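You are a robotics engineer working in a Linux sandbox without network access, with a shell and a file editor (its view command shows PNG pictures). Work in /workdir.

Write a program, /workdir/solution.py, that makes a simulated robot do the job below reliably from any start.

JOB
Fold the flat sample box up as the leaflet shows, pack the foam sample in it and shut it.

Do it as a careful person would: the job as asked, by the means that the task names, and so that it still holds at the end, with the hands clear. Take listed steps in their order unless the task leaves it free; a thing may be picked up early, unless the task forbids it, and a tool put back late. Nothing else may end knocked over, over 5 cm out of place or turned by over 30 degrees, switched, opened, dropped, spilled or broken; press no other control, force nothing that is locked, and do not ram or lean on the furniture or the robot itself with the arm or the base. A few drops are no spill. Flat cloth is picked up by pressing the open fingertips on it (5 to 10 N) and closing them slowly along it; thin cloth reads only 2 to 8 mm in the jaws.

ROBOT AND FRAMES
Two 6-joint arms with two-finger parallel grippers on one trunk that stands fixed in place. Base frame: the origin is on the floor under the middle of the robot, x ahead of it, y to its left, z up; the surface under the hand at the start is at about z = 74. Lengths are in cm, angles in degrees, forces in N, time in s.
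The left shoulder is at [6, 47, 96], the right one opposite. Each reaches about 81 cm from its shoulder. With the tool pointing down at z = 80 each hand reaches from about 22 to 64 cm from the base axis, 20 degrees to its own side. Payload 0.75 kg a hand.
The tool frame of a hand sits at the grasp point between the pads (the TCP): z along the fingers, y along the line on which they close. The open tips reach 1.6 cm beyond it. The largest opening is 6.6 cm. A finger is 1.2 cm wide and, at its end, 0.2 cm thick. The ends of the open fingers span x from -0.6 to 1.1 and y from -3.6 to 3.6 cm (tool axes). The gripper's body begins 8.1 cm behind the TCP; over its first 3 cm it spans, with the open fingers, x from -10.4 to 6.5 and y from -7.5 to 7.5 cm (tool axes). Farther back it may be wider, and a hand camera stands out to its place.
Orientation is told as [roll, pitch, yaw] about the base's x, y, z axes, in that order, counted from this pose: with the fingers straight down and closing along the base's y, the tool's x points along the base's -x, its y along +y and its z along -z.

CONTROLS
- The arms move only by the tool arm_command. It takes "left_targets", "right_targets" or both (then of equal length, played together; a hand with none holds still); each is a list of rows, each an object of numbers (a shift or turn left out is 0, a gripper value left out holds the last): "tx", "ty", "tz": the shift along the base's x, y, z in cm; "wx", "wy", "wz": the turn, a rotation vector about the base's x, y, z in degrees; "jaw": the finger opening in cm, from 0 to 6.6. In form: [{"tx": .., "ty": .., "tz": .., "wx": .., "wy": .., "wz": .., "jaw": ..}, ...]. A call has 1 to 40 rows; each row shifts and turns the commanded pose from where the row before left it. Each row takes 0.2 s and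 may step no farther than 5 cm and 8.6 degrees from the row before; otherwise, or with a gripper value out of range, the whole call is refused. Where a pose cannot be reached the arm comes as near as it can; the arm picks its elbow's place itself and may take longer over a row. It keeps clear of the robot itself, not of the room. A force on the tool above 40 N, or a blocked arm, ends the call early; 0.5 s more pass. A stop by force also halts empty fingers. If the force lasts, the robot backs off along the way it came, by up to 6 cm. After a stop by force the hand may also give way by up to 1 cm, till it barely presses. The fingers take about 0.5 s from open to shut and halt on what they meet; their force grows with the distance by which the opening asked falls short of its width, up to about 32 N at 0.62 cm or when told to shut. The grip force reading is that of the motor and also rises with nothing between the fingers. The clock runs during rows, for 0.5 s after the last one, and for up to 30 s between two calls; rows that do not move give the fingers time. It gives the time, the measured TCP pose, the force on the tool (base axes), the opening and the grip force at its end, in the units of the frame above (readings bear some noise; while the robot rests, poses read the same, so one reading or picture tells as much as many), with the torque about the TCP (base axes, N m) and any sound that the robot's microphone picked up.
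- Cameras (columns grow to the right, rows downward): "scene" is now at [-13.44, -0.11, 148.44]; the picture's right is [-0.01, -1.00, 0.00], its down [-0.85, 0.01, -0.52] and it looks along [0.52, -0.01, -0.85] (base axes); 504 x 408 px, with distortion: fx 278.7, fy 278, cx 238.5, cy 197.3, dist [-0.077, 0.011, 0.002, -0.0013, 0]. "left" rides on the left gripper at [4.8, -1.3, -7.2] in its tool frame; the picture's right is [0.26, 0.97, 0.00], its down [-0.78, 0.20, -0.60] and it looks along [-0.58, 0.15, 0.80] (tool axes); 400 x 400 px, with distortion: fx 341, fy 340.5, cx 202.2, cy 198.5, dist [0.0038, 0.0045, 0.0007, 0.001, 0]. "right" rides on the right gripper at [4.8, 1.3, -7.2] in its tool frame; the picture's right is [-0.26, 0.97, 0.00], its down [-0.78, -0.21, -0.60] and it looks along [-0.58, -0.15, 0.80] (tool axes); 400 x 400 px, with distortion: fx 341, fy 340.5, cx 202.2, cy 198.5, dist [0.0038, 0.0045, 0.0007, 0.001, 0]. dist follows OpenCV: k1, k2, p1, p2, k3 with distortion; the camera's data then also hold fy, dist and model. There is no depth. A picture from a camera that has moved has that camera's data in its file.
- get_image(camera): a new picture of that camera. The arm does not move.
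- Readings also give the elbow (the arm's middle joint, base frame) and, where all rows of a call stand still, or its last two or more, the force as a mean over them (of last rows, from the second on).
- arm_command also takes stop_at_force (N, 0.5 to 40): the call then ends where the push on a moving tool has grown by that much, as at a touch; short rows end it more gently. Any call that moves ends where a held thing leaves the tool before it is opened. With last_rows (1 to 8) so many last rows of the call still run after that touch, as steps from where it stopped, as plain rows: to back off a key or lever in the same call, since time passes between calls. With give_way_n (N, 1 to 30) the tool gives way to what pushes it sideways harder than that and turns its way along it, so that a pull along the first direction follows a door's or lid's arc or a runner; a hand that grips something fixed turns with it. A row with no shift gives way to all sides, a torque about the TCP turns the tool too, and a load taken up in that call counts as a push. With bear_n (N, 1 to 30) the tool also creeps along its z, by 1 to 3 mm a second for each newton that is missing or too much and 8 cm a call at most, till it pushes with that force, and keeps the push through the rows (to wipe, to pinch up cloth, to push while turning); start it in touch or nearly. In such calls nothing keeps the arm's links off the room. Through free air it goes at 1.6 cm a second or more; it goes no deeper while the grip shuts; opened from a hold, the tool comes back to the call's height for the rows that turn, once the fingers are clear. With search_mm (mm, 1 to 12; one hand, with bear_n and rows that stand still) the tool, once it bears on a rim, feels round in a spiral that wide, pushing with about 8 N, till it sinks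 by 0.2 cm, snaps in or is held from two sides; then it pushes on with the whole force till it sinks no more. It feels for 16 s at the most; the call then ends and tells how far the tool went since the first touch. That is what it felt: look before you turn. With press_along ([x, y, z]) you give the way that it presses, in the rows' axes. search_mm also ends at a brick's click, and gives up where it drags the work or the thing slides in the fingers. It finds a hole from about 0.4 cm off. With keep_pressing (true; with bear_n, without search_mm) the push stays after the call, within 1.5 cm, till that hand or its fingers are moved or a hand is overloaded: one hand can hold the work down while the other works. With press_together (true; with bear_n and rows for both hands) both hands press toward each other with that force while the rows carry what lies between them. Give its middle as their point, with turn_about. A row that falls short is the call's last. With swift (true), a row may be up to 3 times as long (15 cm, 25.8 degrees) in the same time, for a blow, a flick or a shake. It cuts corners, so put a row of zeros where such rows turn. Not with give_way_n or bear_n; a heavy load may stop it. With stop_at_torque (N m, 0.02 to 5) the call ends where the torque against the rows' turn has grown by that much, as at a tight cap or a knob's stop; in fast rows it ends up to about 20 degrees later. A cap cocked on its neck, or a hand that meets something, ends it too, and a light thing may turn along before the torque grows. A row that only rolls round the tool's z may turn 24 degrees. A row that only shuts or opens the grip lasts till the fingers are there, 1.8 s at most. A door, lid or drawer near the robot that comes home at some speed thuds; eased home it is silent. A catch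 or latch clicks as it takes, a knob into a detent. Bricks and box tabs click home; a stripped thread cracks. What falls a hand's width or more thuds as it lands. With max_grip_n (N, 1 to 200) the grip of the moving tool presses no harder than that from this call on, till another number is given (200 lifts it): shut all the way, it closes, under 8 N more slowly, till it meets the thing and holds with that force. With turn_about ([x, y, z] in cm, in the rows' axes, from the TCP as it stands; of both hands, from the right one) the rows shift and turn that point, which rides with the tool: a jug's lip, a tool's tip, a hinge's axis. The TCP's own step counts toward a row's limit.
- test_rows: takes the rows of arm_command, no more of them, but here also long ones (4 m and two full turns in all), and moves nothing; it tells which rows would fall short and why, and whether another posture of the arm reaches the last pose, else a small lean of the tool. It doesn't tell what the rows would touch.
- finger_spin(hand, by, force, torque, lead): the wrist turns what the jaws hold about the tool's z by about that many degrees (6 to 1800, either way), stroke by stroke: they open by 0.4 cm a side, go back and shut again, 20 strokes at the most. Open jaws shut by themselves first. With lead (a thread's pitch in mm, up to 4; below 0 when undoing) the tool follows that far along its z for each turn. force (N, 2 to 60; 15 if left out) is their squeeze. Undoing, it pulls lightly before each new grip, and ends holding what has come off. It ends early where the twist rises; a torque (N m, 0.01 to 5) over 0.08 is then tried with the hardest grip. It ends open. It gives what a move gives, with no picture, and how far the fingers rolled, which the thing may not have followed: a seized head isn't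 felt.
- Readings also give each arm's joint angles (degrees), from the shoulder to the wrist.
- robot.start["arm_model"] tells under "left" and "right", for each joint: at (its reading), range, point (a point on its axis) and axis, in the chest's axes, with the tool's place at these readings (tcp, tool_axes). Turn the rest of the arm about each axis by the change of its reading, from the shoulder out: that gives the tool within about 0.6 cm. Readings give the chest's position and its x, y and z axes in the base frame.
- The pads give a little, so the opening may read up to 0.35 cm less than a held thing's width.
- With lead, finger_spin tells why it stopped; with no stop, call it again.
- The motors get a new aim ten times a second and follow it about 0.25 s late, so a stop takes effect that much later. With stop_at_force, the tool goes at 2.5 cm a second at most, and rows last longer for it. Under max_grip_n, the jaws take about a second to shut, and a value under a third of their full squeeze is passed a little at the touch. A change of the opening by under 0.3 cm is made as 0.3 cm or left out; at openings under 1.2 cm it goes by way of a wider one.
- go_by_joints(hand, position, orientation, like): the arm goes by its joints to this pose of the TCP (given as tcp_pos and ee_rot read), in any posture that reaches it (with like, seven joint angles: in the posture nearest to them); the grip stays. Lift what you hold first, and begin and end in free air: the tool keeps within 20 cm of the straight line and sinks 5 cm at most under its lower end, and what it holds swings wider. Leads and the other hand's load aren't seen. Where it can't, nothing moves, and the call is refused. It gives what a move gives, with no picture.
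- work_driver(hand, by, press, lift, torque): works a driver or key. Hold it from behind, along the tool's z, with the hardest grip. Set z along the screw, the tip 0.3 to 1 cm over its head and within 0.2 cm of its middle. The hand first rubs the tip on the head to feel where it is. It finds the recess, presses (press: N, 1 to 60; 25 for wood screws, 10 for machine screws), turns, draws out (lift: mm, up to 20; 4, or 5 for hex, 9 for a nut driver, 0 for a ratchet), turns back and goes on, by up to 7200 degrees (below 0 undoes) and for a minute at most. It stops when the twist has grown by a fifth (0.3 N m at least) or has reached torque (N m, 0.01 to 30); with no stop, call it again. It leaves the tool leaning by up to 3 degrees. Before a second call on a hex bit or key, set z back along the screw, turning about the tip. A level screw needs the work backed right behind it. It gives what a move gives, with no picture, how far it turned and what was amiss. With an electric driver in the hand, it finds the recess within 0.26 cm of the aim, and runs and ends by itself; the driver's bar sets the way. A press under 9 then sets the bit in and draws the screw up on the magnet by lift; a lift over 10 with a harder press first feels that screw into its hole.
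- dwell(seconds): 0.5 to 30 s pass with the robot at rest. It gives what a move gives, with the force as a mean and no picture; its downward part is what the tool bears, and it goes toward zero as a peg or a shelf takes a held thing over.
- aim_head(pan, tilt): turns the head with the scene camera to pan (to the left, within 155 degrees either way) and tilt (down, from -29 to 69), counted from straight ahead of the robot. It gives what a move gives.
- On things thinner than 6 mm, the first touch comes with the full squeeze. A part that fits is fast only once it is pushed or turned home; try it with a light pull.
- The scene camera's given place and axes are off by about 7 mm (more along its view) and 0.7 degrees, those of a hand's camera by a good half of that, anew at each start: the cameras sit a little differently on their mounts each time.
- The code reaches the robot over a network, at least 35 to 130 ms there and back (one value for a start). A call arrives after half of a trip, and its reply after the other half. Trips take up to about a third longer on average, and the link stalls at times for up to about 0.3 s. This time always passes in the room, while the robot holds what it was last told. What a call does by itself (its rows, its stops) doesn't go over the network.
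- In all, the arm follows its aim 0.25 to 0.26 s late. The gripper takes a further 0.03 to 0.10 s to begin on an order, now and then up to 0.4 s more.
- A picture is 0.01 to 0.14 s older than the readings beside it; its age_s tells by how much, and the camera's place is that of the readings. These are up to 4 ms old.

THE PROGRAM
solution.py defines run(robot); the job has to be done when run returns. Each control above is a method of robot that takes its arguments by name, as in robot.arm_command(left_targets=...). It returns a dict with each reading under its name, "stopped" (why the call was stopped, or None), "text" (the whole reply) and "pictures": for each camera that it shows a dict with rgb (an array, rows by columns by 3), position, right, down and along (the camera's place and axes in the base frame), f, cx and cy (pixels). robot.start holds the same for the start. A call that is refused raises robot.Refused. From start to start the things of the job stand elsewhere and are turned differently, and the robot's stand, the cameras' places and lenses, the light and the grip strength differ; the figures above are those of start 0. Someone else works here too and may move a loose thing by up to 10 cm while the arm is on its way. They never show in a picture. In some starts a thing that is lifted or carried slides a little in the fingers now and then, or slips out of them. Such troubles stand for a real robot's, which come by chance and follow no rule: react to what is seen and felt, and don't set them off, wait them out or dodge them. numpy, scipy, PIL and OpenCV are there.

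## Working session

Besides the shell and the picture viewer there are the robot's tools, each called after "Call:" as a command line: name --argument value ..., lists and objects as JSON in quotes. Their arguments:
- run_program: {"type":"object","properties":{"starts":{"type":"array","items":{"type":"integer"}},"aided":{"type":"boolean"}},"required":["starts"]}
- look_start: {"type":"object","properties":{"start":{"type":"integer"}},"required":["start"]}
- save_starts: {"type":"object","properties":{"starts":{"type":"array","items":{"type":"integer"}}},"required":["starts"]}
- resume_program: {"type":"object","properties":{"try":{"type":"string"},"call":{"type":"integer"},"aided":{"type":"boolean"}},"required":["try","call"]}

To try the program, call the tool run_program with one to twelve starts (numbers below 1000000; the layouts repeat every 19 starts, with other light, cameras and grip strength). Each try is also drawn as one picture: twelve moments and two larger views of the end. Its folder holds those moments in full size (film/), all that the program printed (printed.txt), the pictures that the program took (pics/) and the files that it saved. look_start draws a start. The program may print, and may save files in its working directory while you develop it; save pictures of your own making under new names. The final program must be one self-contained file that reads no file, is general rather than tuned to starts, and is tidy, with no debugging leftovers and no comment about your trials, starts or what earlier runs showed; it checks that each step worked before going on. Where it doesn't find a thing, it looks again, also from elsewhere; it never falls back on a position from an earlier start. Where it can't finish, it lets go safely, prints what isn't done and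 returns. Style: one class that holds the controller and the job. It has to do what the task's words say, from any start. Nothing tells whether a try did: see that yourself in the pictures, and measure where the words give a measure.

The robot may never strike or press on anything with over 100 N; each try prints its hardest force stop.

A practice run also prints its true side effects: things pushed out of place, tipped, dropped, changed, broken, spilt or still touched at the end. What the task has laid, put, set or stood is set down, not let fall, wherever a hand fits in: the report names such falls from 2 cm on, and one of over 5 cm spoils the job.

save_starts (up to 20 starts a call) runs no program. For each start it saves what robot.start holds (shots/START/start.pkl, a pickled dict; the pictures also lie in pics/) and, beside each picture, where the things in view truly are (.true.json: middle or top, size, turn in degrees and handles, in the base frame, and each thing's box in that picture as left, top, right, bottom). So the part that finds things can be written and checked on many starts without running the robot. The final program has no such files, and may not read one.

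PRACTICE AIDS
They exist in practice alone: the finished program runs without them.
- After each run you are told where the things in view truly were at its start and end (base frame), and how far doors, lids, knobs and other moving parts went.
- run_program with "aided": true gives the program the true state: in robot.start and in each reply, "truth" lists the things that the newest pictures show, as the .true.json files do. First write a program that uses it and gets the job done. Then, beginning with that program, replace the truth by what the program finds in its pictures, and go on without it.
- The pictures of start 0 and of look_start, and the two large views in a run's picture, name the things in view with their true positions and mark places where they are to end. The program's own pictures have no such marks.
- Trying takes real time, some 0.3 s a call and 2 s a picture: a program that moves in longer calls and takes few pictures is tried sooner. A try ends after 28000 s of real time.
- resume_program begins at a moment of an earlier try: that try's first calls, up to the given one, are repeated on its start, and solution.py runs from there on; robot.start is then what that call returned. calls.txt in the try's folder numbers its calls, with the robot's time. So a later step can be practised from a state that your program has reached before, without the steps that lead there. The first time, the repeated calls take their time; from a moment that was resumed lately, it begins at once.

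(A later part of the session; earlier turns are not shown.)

```bash
cd /workdir && sed -n 1,290p src/d_hand.py
```

```text
    # ------------------------------------------------------------------ ways: lists of (pose, jaw) in the box's frame

    def crease(self, name, along, folds=None):
        """A frame on this panel's crease: x leads on from its parent, z is the way it folds."""
        parent, at, way, _ = PANELS[name]
        at = (at[0], along) if way[0] else (along, at[1])
        T = pose((*at, CARD / 2), (0, 0, np.degrees(np.arctan2(way[1], way[0]))))
        return self.panel_poses(np.eye(4), {**self.fold, **(folds or {})})[parent] @ T

    @staticmethod
    def stance(at, point, across, jaw=OPEN, finger=0):
        """(pose, jaw) with the tool pointing this way and its jaws closing along across.

        With finger 0 the spot midway between the fingertips is at the given place; with 1 or -1
        the inner edge of the fingertip on that side of across.
        """
        y = unit(across)
        z = unit(point - y * (y @ point))
        T = np.eye(4)
        T[:3, :3] = np.transpose([np.cross(y, z), y, z])
        T[:3, 3] = np.asarray(at, float) - T[:3, :3] @ (TIP + [0, finger * jaw / 2, 0])
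        return T, jaw

    def chisel(self, u, z, tilt=5, lean=0, jaw=OPEN):
        """In a crease's frame: the outer finger's tip at (u, z), its face sloping outward by tilt."""
        point = (-sin(tilt) * cos(lean), -sin(lean), -cos(tilt) * cos(lean))
        return self.stance((u, 0, z + 0.48 * abs(sin(lean))), point, (cos(tilt), 0, -sin(tilt)), jaw, 1)

    def holding_way(self, h, at, height=CARD, lean=32, yaw=0, jaw=OPEN):
        """Both fingertips come down on this spot, with the tool leaning to its own side."""
        point, turn = (0, -SIGN[h] * sin(lean), -cos(lean)), spin(2, yaw)
        jaw = 0.5 if height == CARD and len(self.standing_walls()) > 1 else jaw
        return [self.stance((*at, height + 0.48 * sin(lean) + z), turn @ point, turn[:, 0], jaw)
                for z in (max(8 - height, 4), 1, 0)]

    def pinching_way(self, wall, along, heights=(8, 2.3), jaw=4, lean=0):
        """The jaws come down astride a standing wall."""
        if wall == 'front':
            return [self.stance((along, -8.8, z), (sin(lean), 0, -cos(lean)), (0, -1, 0), jaw) for z in heights]
        x = PANELS[wall][1][0] * (1 + 0.24 * cos(self.fold[wall]))
        return [self.stance((x, along, z), (0, sin(lean), -cos(lean)), (1, 0, 0), jaw) for z in heights]

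    @staticmethod
    def tipped(wall, angle):
        """The box tipped up by this side wall, about the crease across from it."""
        x = PANELS[wall][1][0]
        return pose((-x, 0, 0), (0, -np.sign(x) * angle, 0)) @ pose((x, 0, 0))

    def tipping_way(self, wall, along, lean, angles, slant=0):
        """The jaws take a side wall, slanting it in by so much to gain room, and tip the floor up by it."""
        way = self.pinching_way(wall, along, jaw=4 + slant / 10, lean=lean)
        return (within(self.tipped(SIDES[wall == SIDES[0]], -slant), way)
                + [(self.tipped(wall, a) @ way[-1][0], 0) for a in angles])

    def prying_way(self, name, along, bite=1.5, tilt=6, yaw=0):
        """A fingertip comes down beside a flat side's edge, bears on it, takes it up in an arc and leaves it."""
        table = -CARD / 2
        spots = [(SIDE + 0.8, z) for z in (7, 0.6, table)]
        spots += [((SIDE - bite) * cos(a), table + SIDE * sin(a)) for a in (0, 10, 20, 30, 40)]
        spots.append((SIDE + 0.8, spots[-1][1]))
        T, jaw = self.chisel(0, 0, tilt)
        return within(self.crease(name, along), [(pose((u, 0, z), (0, 0, yaw)) @ T, jaw) for u, z in spots])

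    def sweeping_way(self, h, name, along, angles):
        """The outer finger's face takes a side by its edge through these angles, then its tip pushes it over."""
        lean, way = 20 * SIGN[h] * PANELS[name][2][0], []
        for a in angles:
            if a <= 90:
                u, z = SIDE * cos(a) - sin(5) - 0.3 * cos(a), max(SIDE * sin(a) - 1.1, 0.1)
            else:
                u, z = (SIDE - 1.1) * cos(a) + CARD / 2, (SIDE - 1.1) * sin(a) - cos(a) * CARD / 2
            way.append(self.chisel(u, z, 5 * np.clip((130 - a) / 40, 0, 1), lean * np.clip((a - 30) / 60, 0, 1)))
        return within(self.crease(name, along), way)

    def rolling_way(self, name, angles, jaw=0, depth=1.5, folds=None):
        """The jaws straddle the end of an ear or a wing and go round its crease with it.

        On a wing they slant away from the crease, to keep the inner finger off the lid.
        """
        parent, at, way, outline = PANELS[name]
        along, slant = (29.3, 20) if name in WINGS else (np.sign(at[0]) * 14.44, 0)
        inward = np.mean(outline, 0) - ((at[0], along) if way[0] else (along, at[1]))
        point = np.array([-sin(slant), np.sign(way[0] * inward[1] - way[1] * inward[0]) * cos(slant), 0])
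        frame = self.crease(name, along, folds if name in WINGS else {parent: 88})
        grip, _ = self.stance((3.5 + slant / 40, 0, 0) + depth * point, point, (0, 0, 1))
        return [(frame @ pose(turn=(0, -a, 0)) @ grip, jaw) for a in angles]

    @staticmethod
    def inner_spot(front, inner, reach):
        """In the front crease's frame: a spot on the outer face of the inner wall, folded so far from the front wall."""
        return (5.25 * heading(front) + 0.5 * heading(front + min(0.8 * inner, 95)) + reach * heading(front + inner)
                + CARD / 2 * heading(front + inner - 90))[::2]

    def lifting_way(self):
        """A finger slips under the inner wall of the tipped box, lifts the front wall by it and draws back."""
        spots = [(12, 5), (11.8, 0.65), (9.6, 0.65)]
        spots += [self.inner_spot(front, 8, 3.6) for front in (10, 25, 40, 55, 70, 88, 65, 40, 22)]
        return within(self.crease('front', LIFT), [self.chisel(*p, 50) for p in spots + [(17, 4)]])

    def tucking_way(self):
        """One finger backs the front wall while the other takes the inner wall over its top and down inside."""
        way = []
        for front, inner in ((26, 0), (48, 0), (70, 0), (88, 5), (90, 25), (90, 45), (88, 62), (85, 76), (83, 90),
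                             (84, 105), (85, 120), (86, 135), (87, 150)):
            spot = self.inner_spot(front, max(inner, min(self.fold['inner'], 105)), 4.2)
            u, z = spot - 3.5 * heading(front)[::2] - (CARD / 2, 0)
            tilt = np.clip(np.degrees(np.arctan2(z, -u)) if z > 0 else 0, 0, 55)
            jaw = min(np.hypot(u, max(z, 0)) + 0.3, 6.4, (spot[1] - 1) / max(sin(tilt), 0.01))
            way.append(self.chisel(*(spot + jaw * heading(-tilt)[::2]), tilt, 0, jaw))
        way.insert(0, (pose((4, 0, 0)) @ way[0][0], way[0][1]))
        return within(self.crease('front', PINCH), way) + self.pinching_way('front', PINCH, [1.1], 0)

    def latching_way(self, y=-8.65):
        """One fingertip of the left hand comes down on the top of the doubled wall, near its end."""
        point, across = np.array([sin(4), -sin(24), -cos(24)]), (cos(4), 0, sin(4))
        return [self.stance((-7.5, y, z), point, across, 3.5, 1) for z in (9, 6.6, 5.5)]

    def flap_way(self, states, jaw=0, reach=1.5):
        """The jaws on the lid's flap, for each of these folds of (back wall, lid, flap)."""
        return within(self.crease('back', 0), [
            self.stance(5.15 * heading(back) + 17.15 * heading(back + lid) + reach * heading(back + lid + flap),
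                        -heading(back + lid + flap), heading(back + lid + flap - 90), jaw) for back, lid, flap in states])

    def dressing_way(self):
        """The fingertips push each back ear in, lest the back wall jam on one that stands out."""
        spots = [(6, 12.5, 9), (6, 12, 3), (6, 7.8, 3), (6, 12, 3), (-6, 12, 3), (-6, 7.8, 3), (-6, 12, 3), (-6, 12.5, 9)]
        return [self.stance(at, (0, -sin(10), -cos(10)), (0, 1, 0), 0) for at in spots]

    def slipping_way(self):
        """A finger waits at the end of the flat lid's flap and goes under it; the jaws grip it."""
        way = within(self.crease('back', 0), [self.chisel(u, z, 50) for u, z in ((28, 5), (28, 0.65), (23.5, 0.65))])
        return way + self.flap_way([(5, 3, 32)], 3) + self.flap_way([(5, 3, 32)])

    def raising_way(self):
        """The jaws on the flap stand the back wall up, then bend the lid."""
        return self.flap_way([(30, 10, 10), (60, 10, 5), (80, 8, 2), (92, 3, 0), (60, 30, 0), (40, 55, 0), (27, 73, -5)])

    def pushing_way(self, states):
        """The left fingertips behind the lid, for each (back wall, lid, reach along the lid or down the wall, gap)."""
        way = []
        for back, lid, reach, gap in states:
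            slope, side = back + lid * (reach > 0), np.interp(back + lid, (125, 150), (40, 55))
            gap += CARD / 2 + 0.48 * abs(cos(slope - side))
            way.append(self.stance(5.15 * heading(back) + reach * heading(slope) + gap * heading(slope - 90),
                                   -heading(side), (0, 1, 0), 3))
        return within(self.crease('back', 0), way)

    def standing_way(self, back, lid):
        """The left hand catches the lid from beneath, lifts it, slides down it and pushes the back wall upright."""
        states = [(back, lid, 21, 0), (back, lid, 19.3, 3), (back, lid, 15.8, 1.8)] if back + lid < 75 else [(44, 36, 12, 2.5)]
        states += [(a / 2 + 2, a / 2 - 2, 15.3, 0) for a in (35, 50, 65, 80) if a > back + lid + 5]
        return self.pushing_way(states + [(44, 36, 8, 0), (46, 34, 1.5, 0)] + [(b, 34, -1.1, 0) for b in (58, 72, 86)])

    def tilting_way(self):
        """The left fingertips climb from the back wall onto the lid and tilt it, so that the wings go in."""
        return self.pushing_way([(87, 34, -1.1, 0), (87, 34, -0.3, 0), (89, 36, 0.8, 0.15), (90, 42, 2, 0), (90, 50, 4, 0),
                                 (90, 56, 6, 0), (90, 63, 7, 0)])

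    def cornering_way(self, states):
        """The right hand astride the edge between lid and flap, for each (lid, lean, jaw, gap).

        One fingertip lies on the lid; the other bends the flap in as the jaws close.
        """
        return within(self.crease('back', 0), [
            self.stance(5.15 * heading(90) + 14.15 * heading(90 + lid) + CARD / 2 * heading(lid) + gap * heading(75 + lean),
                        -heading(90 + lean), heading(lean), jaw, 1) for lid, lean, jaw, gap in states])

    def foam_way(self, heights, jaw=OPEN, lean=0):
        """In the foam's frame: the jaws across its width."""
        return [self.stance((0, 0, z + 0.48 * abs(sin(lean))), (sin(lean), 0, -cos(lean)), (0, 1, 0), jaw) for z in heights]

    # ------------------------------------------------------------------ handling

    def placed(self, h, way, frame=None):
        """A way as one in the room, with the hand's fingers swapped if so chosen."""
        swap = pose((2 * TIP[0], 0, 0), (0, 0, 180)) if self.flip[h] else np.eye(4)
        return [((self.box if frame is None else frame) @ T @ swap, jaw) for T, jaw in way]

    def joints(self, h, way, frame=None):
        return self.ik(h, [T for T, _ in self.placed(h, way, frame)])

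    def scope(self, h, way, frame=None, other=None):
        """How much room this way leaves to the joints and round the arm."""
        q = self.joints(h, way, frame)
        leeway = self.leeway(h, q) / 3
        return min(leeway, self.room(h, q, max(jaw for _, jaw in way), other)) if leeway > 0 else leeway

    def merit(self, h, way, frame=None, then=(), other=None):
        """The scope of this way and then of the other hand's ways; this hand's better order of fingers is chosen."""
        merits, kept = [], self.flip[OTHER[h]]
        for self.flip[h] in (0, 1):
            merit = self.scope(h, way, frame, other)
            for theirs in then:
                if merit > max(merits, default=-np.inf):
                    merit = min(merit, self.merit(OTHER[h], theirs, frame, other=self.joints(h, way[-1:], frame)[0]))
            merits.append(merit)
        self.flip.update({h: int(np.argmax(merits)), OTHER[h]: kept})
        return max(merits)

    def approach(self, h, way, frame=None, then=()):
        """Travels to the start of a way."""
        if self.merit(h, way, frame, then) < 0:
            raise Stuck(f'the {h} hand has no room')
        self.travel(h, self.joints(h, way[:1], frame)[0], way[0][1])

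    def go(self, h, way, step=1.5, frame=None, **options):
        self.move(h, self.placed(h, way, frame), step, **options)

    def look(self, free=None, hand=None):
        """Looks where the box is and how the free folds (name: range) stand; if it fits badly, also from other guesses."""
        free, box, fold, fits = free or {}, self.box, self.fold, []
        guesses = [{}] + [{name: low + f * (high - low) for name, (low, high) in free.items()} for f in (0.2, 0.4, 0.7, 0.9) if free]
        for _ in range(2):
            views = [self.snap(camera) for camera in ('scene', hand) if camera]
            for guess in guesses:
                self.box, self.fold = box, {**fold, **guess}
                good, bad = self.track(views, free)
                if good > 60 and bad < 0.35 * good:
                    fits.append((good - 2 * bad - 15 * bool(guess), -len(fits), self.box, self.fold))
                    if bad < 0.12 * good:
                        break
            if fits:
                self.box, self.fold = max(fits)[2:]
                return views[0]
        self.box, self.fold = box, fold
        raise Stuck('the box does not look as it should')

    def check_place(self):
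        """Looks again, with a hand about to touch the box, whether it still lies where it did."""
        before = place_of(self.box)
        self.look()
        if np.abs((place_of(self.box) - before) / (2, 2, 6)).max() > 1:
            raise Stuck('the box has moved')

    def lever(self, h, T):
        """The level line from a shoulder to this pose; the shorter it is, the harder the hand presses."""
        return T[:2, 3] - self.links[h][0][:2]

    def hold(self, h, way, then=(), push=1.4):
        """Holds the box down along a holding way."""
        self.approach(h, way, then=then)
        self.check_place()
        self.go(h, way[:2], 2.5)
        self.settle(h)
        self.pressing[h] = 0
        self.go(h, way[2:3], 0.6)
        self.pressing[h] = push * min(1, np.linalg.norm(self.lever(h, self.tool(h))) / 48)
        self.play(h, [(self.goal[h], self.jaw[h])])

    def pinch(self, h, way, then=()):
        """Takes hold of a wall along a pinching way."""
        self.approach(h, way, then=then)
        self.check_place()
        self.go(h, way[:2])
        self.settle(h)
        self.go(h, [(way[1][0], 0)])

    def lift_off(self, h, by=7):
        """Lets go and draws the hand straight up."""
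        self.pressing.pop(h, None)
        T, jaw = self.fk(h, self.goal[h]), self.jaw[h] or 3
        self.move(h, [(T, jaw), (pose((0, 0, by)) @ T, jaw)], 2.5, max_grip_n=200)

    def go_home(self, *hands):
        """Draws these hands, or both, back; one that is hemmed in waits for the other."""
        hands = hands or HANDS
        for i, h in enumerate(hands + hands[:-1]):
            try:
                if np.abs(self.goal[h] - self.home(h)).max() > 5:
                    self.travel(h, self.home(h))
            except Stuck:
                if i >= len(hands) - 1:
                    raise

    def pry(self, h, name, along):
        """Lifts a side that lies on the table by pressing a fingertip on its edge, until it stays ajar."""
        start = self.box[:2, 3]
        for bite, tilt, yaw, aside in ((1.5, 6, 22, 0), (1.5, 5, -22, 0.7), (1.7, 8, 22, -0.7), (1.2, 5, -22, 0)) * 2:
            ways = (self.prying_way(name, along + aside, bite, tilt, y) for y in (yaw, -yaw))
            way = next((way for way in ways if self.scope(h, way[1:]) > 1.5), self.prying_way(name, along, bite))
            self.go(h, way[1:2])
            self.settle(h)
            self.pressing[h] = 0.4
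            self.go(h, way[2:4], 0.5)
            self.pressing[h] = 0
            way = within(pose((0, 0, -self.miss(h)[2] - 0.15)), way)
            self.go(h, way[3:4])
            del self.pressing[h]
            self.go(h, way[4:-1], 1)
```

```bash
cd /workdir && sed -n 290,540p src/d_hand.py
```

```text
            self.go(h, way[4:-1], 1)
            self.go(h, way[-1:])
            self.fold[name] = AJAR
            self.look({name: (0, 40)}, h)
            if self.fold[name] >= AJAR:
                return
            if np.linalg.norm(self.box[:2, 3] - start) > 1.5:
                break
        raise Stuck(f'the {name} does not come up')

    def roll(self, h, name, over, seconds):
        """Bends an ear or a wing over so far that it springs back to stand square; a wing with the lid held high."""
        start, away = self.fold[name], -7 if name in WINGS else -3
        way = self.rolling_way(name, np.linspace(start, over, 16), folds=AIRY)
        leave = self.rolling_way(name, [90], 2.7, away, AIRY)
        self.approach(h, self.rolling_way(name, [start], 3.5, away) + way[::3] + way[10:11] + leave)
        self.go(h, self.rolling_way(name, [start], 3.5))
        self.settle(h)
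        self.go(h, self.rolling_way(name, [start]))
        if name in WINGS:
            lifts = [{k: self.fold[k] + f * (AIRY[k] - self.fold[k]) for k in AIRY} for f in (0.3, 0.6)]
            way = [self.rolling_way(name, [start], folds=folds)[0] for folds in lifts] + way
            self.fold.update(AIRY)
        self.go(h, way)
        self.dwell(seconds)
        self.fold[name] = 0.55 * over
        self.bends[name] += 1
        self.go(h, self.rolling_way(name, np.linspace(over, 90, 7)) + self.rolling_way(name, [90], 2.7) + leave)

    # ------------------------------------------------------------------ making room

    def shape(self, folds=None, tipped=np.eye(4)):
        """Points on the card in the box's frame, as it is or with these folds or tipped."""
        return self.edge_points(tipped, {**self.fold, **(folds or {})})[0][::3]

    def rate(self, place, tasks, shape):
        """How much room the box's shape and these tasks (hand, way, the other hand's ways) have at this place."""
        box = level(place)
        points = carry(box, shape)
        raised = (points[:, 2] > TABLE + 1.8) & (points[:, 2] < PLATFORM[1] + 1)
        bearing = rectangle(15, 17) if min(self.fold[name] for name in EARS) > 70 else rectangle(8, 8)
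        worst = min(self.leaflet_gap(points).min() + 1, (points[raised, 0] - PLATFORM[0]).min(initial=99) + 1,
                    self.on_table(carry(box, np.c_[bearing, [0] * 4])).min() + 1, AMPLE)
        for h, way, then in tasks:
            worst = min(worst, self.merit(h, way, box, then, other=False))
        return worst

    def shun(self, place):
        """How much less this place is liked for what went wrong near it."""
        return sum(max(0, 1 - np.linalg.norm((place - other) * YARDSTICK) / 6) for other in self.mishaps)

    def best_place(self, tasks, seed, shape, turning=True):
        """The place near this seed that suits the tasks best, and its rating."""
        free = 3 if turning else 2

        def score(x):
            place = np.r_[x, seed[free:]]
            return self.rate(place, tasks, shape) - self.shun(place) - 0.015 * np.linalg.norm((place - BENCH) * YARDSTICK)

        value, x = climb(score, seed[:free], (2.5, 5, 8)[:free], 3)
        return np.r_[x, seed[free:]], value

    def arrange(self, options, *swept):
        """Brings the box where one of these options (key: tasks) and the shapes that it sweeps have room.

        Clears the foam out of the way and gives that option's key.
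        """
        for _ in range(8):
            here, shape, turning = place_of(self.box), np.concatenate([self.shape(), *swept]), bool(self.standing_walls())
            ratings = {key: self.rate(here, tasks, shape) for key, tasks in options.items()}
            key, place = max(ratings, key=ratings.get), here
            if ratings[key] - self.shun(here) < ENOUGH:
                seeds = [here, *itertools.product((30, 35, 40), (-9, 0, 9), (0, 15, 35) if turning else here[2:])]
                starts = sorted(itertools.product(options, seeds), key=lambda s: -self.rate(s[1], options[s[0]], shape))
                best = ratings[key] - self.shun(here) + 0.4
                for i, (option, seed) in enumerate(starts[:14]):
                    if i >= 3 and best > ENOUGH - 0.2:
                        break
                    found, value = self.best_place(options[option], seed, shape, turning)
                    if value > best:
                        best, key, place = value, option, found
            if self.foam_in_way(place, options[key]):
                self.park_foam(np.r_[self.zone(place, options[key]), self.later_zone()])
            elif place is not here:
                self.drag(place)
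            elif ratings[key] > 0.3:
                return key
            else:
                break
        raise Stuck('there is no room to work')

    def standing_walls(self):
        return [wall for wall in ('far side', 'near side', 'front') if self.fold[wall] > 72]

    def grazes(self, T):
        """Whether the gripper's body comes near the card at this pose in the box's frame, either way round."""
        body = np.r_[BODY, BODY * (-1, 1, 1, 1)]
        return (np.linalg.norm(carry(T, body[:, None, :3]) - self.shape(), axis=-1) - body[:, 3:]).min() < 1.5

    def drag(self, place):
        """Slides the box to or toward this place: by a wall that stands or, without turning it, by pressing on it."""
        here, back, walls = place_of(self.box), inverse(self.box), self.standing_walls()
        grips = {(h, wall, along, lean): self.pinching_way(wall, along, lean=lean)
                 for h, wall, along, lean in itertools.product(HANDS, walls, (0, 5, -5), (0, 20, -20, 35, -35))}
        grips = {key: way for key, way in grips.items() if not self.grazes(way[-1][0])}
        for h, y, lean, yaw in itertools.product(HANDS, (4, 0) if walls else (4, 11, 0, -6, -11), (30, 12, -15), (0, -35, 35)):
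            grips[h, 'floor', y, lean, yaw] = self.holding_way(h, (0, y * SIGN[h]), CARD, lean, yaw)
        choices = []
        for slide, turn in ((1, 1), (0.6, 1), (0.3, 1), (0, 1), (0.6, 0.6), (0.3, 0.3), (1, 0), (0.6, 0), (0.3, 0)):
            step = (place - here) * (slide, slide, turn)
            gain = 1 - np.linalg.norm(here + step - place) / np.linalg.norm(here - place)
            stations = [back @ level(here + f * step) for f in (0.25, 0.5, 0.75, 1)]
            room = min(self.rate(here + f * step, [], self.shape()) + 1 for f in (0.5, 1))
            for key, way in grips.items():
                h, pinched = key[0], key[1] in walls
                if gain < 0.02 or pinched != (turn > 0):
                    continue
                worth = gain - 1.5 * self.bad_grips.count(key)
                if not pinched:
                    # Fingertips that press dig in unless they trail, the more so as they go away from their shoulder.
                    T = self.box @ way[-1][0]
                    worth -= 3 * max(0, unit(step[:2]) @ (T[:2, 2] + 0.4 * unit(self.lever(h, T))))
                    worth -= 0.1 * max(0, 44 - np.linalg.norm(self.lever(h, T)))
                if worth + 2.2 > max(choices, default=[-np.inf])[0]:
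                    way = way + [(B @ way[-1][0], 0 if pinched else way[-1][1]) for B in stations] + within(stations[-1], way[:1])
                    if (merit := self.merit(h, way)) > 0.2:
                        choices.append((min(merit, room, 2.2) + worth, -len(choices), key, way, stations[-1]))
        if not choices:
            raise Stuck('the box cannot be moved')
        _, _, key, way, shift = max(choices)
        h, start, aim = key[0], self.box, self.box @ shift
        if key[1] in walls:
            self.pinch(h, way)
        else:
            self.hold(h, way, push=0.8)
        self.bad_grips.append(key)
        self.go(h, way[-5:-1], 1)
        self.move(h, [(pose(self.miss(h) * (1, 1, 0)) @ self.fk(h, self.goal[h]), self.jaw[h])])
        self.box = aim
        self.lift_off(h)
        self.go_home()
        self.take_stock()
        if np.linalg.norm((self.box - aim)[:2, 3]) < 1 + np.linalg.norm((start - aim)[:2, 3]) / 2:
            self.bad_grips.pop()

    def zone(self, place, tasks):
        """Discs (x, y, radius) that the box sweeps on its way to this place and the hands in these tasks."""
        here, shape = place_of(self.box), self.shape()
        discs = [np.c_[carry(level(here + f * (place - here)), shape)[:, :2], np.zeros(len(shape))]
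                 for f in np.linspace(0, 1, 7)]
        for h, way, then in tasks:
            for hand, each in [(h, way)] + [(OTHER[h], theirs) for theirs in then]:
                self.merit(hand, each, level(place), other=False)
                centres, radii = self.balls(hand, self.joints(hand, each, level(place)), OPEN)
                radii = np.broadcast_to(radii, centres.shape[:2])
                low = centres[..., 2] - radii < TABLE + FOAM[2] + 1
                discs.append(np.c_[centres[low][:, :2], radii[low]])
        return np.concatenate(discs)

    @staticmethod
    def foam_gap(foam, discs):
        local = (discs[:, :2] - foam[:2, 3]) @ foam[:2, :2]
        return (np.linalg.norm(np.maximum(np.abs(local) - np.divide(FOAM[:2], 2), 0), axis=1) - discs[:, 2]).min()

    def foam_in_way(self, place, tasks):
        return self.foam is not None and not self.packed and self.foam_gap(self.foam, self.zone(place, tasks)) < 1

    def later_zone(self):
        """The zone that the front wall will take up where it is best folded."""
        tasks = self.front_tasks()
        return self.zone(self.best_place(tasks, BENCH + (2, 0, 5), self.shape())[0], tasks)

    def park_foam(self, zone):
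        """Sets the foam down, within easy reach if it can, where it is out of this zone."""
        corners, spots = np.c_[rectangle(FOAM[0], FOAM[1] + 3), [0] * 4], []
        for place in itertools.product(range(26, 66, 3), range(-50, 20, 3), range(0, 360, 45)):
            foam = level(place)
            room = min(self.on_table(carry(foam, corners)).min() + 2, self.leaflet_gap(carry(foam, corners)).min())
            if room > 2:
                spots.append((min(room, self.foam_gap(foam, zone), 7) - 0.02 * np.linalg.norm(foam[:3] - self.foam[:3]), place))
        targets = [level(place) for room, place in sorted(spots, reverse=True) if room > 0.5]
        handy = (T for T in targets if self.merit('right', self.foam_way((8, 0.6)), T) > 3)
        self.carry_foam(itertools.chain(itertools.islice(handy, 30), targets), 0)

    def carrying_way(self, start, target, turn, lean):
        """In the room: the foam goes over the box from one pose to the other, turning by so much."""
        points, change = self.edge_points(self.box, self.fold)[0], np.r_[(target - start)[:2, 3], turn]
        stations = place_of(start) + np.linspace(0, 1, 9)[:, None] * change
        near = np.linalg.norm(points[:, None, :2] - stations[:, :2], axis=-1).min(1) < 8
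        over = self.foam_way([points[near, 2].max(initial=TABLE) - TABLE + 2.1], 0, lean)
        return [within(level(station), over)[0] for station in stations]

    def plan_carry(self, targets):
        """The first of these poses to which a hand can bring the foam with ease, or else the best: (pose, hand, lean, turn)."""
        grips = [(h, lean) for lean in (0, 20, -20, 35, -35) for h in HANDS[::-1]
                 if self.merit(h, self.foam_way((8, 0.6), lean=lean), self.foam) > 0.8]
        best, plan = 0.8, None
        for target in itertools.islice(targets, 60):
            short = place_of(inverse(self.foam) @ target)[2]
            for (h, lean), turn in itertools.product(grips, (short, short - 360 * np.sign(short))):
                down = self.foam_way((8, 0.6), lean=lean)
                way = within(self.foam, down) + self.carrying_way(self.foam, target, turn, lean) + within(target, down)
                if (merit := self.merit(h, way, np.eye(4))) > best:
                    best, plan, flip = merit, (target, h, lean, turn), self.flip[h]
                if best > ENOUGH:
                    return plan
        if plan is None:
            raise Stuck('no hand can carry the foam')
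        self.flip[plan[1]] = flip
        return plan

    def carry_foam(self, targets, floor):
        """Picks the foam up and sets it down, at this height, at one of these poses."""
        target, h, lean, turn = self.plan_carry(targets)

        def reach(frame, height, jaw, step=1.5, **options):
            self.go(h, self.foam_way([height], jaw, lean), step, frame, **options)

        self.travel(h, self.joints(h, self.foam_way([8], OPEN, lean), self.foam)[0], OPEN)
        seen = self.fit_foam(self.snap(h), self.foam) if self.foam_stayed() else None
        if seen is None:
            raise Stuck('the foam is not where it was')
        start = seen @ pose(turn=(0, 0, 180 * ((inverse(self.foam) @ seen)[0, 0] < 0)))
        way = self.carrying_way(start, target, turn + place_of(inverse(start) @ self.foam)[2], lean)
        reach(start, 4.2, OPEN)
        self.settle(h)
        reach(start, 0.6, OPEN, 1)
        reach(start, 0.6, 0, max_grip_n=4)
        self.dwell(2.5)
        if self.reading[f'{h}_opening'] < 2.5:
            raise Stuck('the jaws missed the foam')
        self.foam = None
        self.carrying.add(h)
        self.go(h, way[:1], 1.5, np.eye(4))
        if self.reading[f'{h}_opening'] < 2.5:
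            raise Stuck('the foam has slipped from the jaws')
        self.go(h, way[1:], 2.5, np.eye(4))
        reach(target, 0.6 + floor, 0)
        self.settle(h)
        self.carrying.clear()
        reach(target, 0.6 + floor, OPEN, max_grip_n=200)
        reach(target, 9, OPEN)
        self.foam = target
        self.go_home()
        self.take_stock()

    def foam_stayed(self):
        """Looks whether the foam is still there; a hand that hides it leaves the answer to its own camera."""
        seen = self.find_foam(self.snap('scene'))
        return seen is None or np.linalg.norm((seen - self.foam)[:3, 3]) < 2
```

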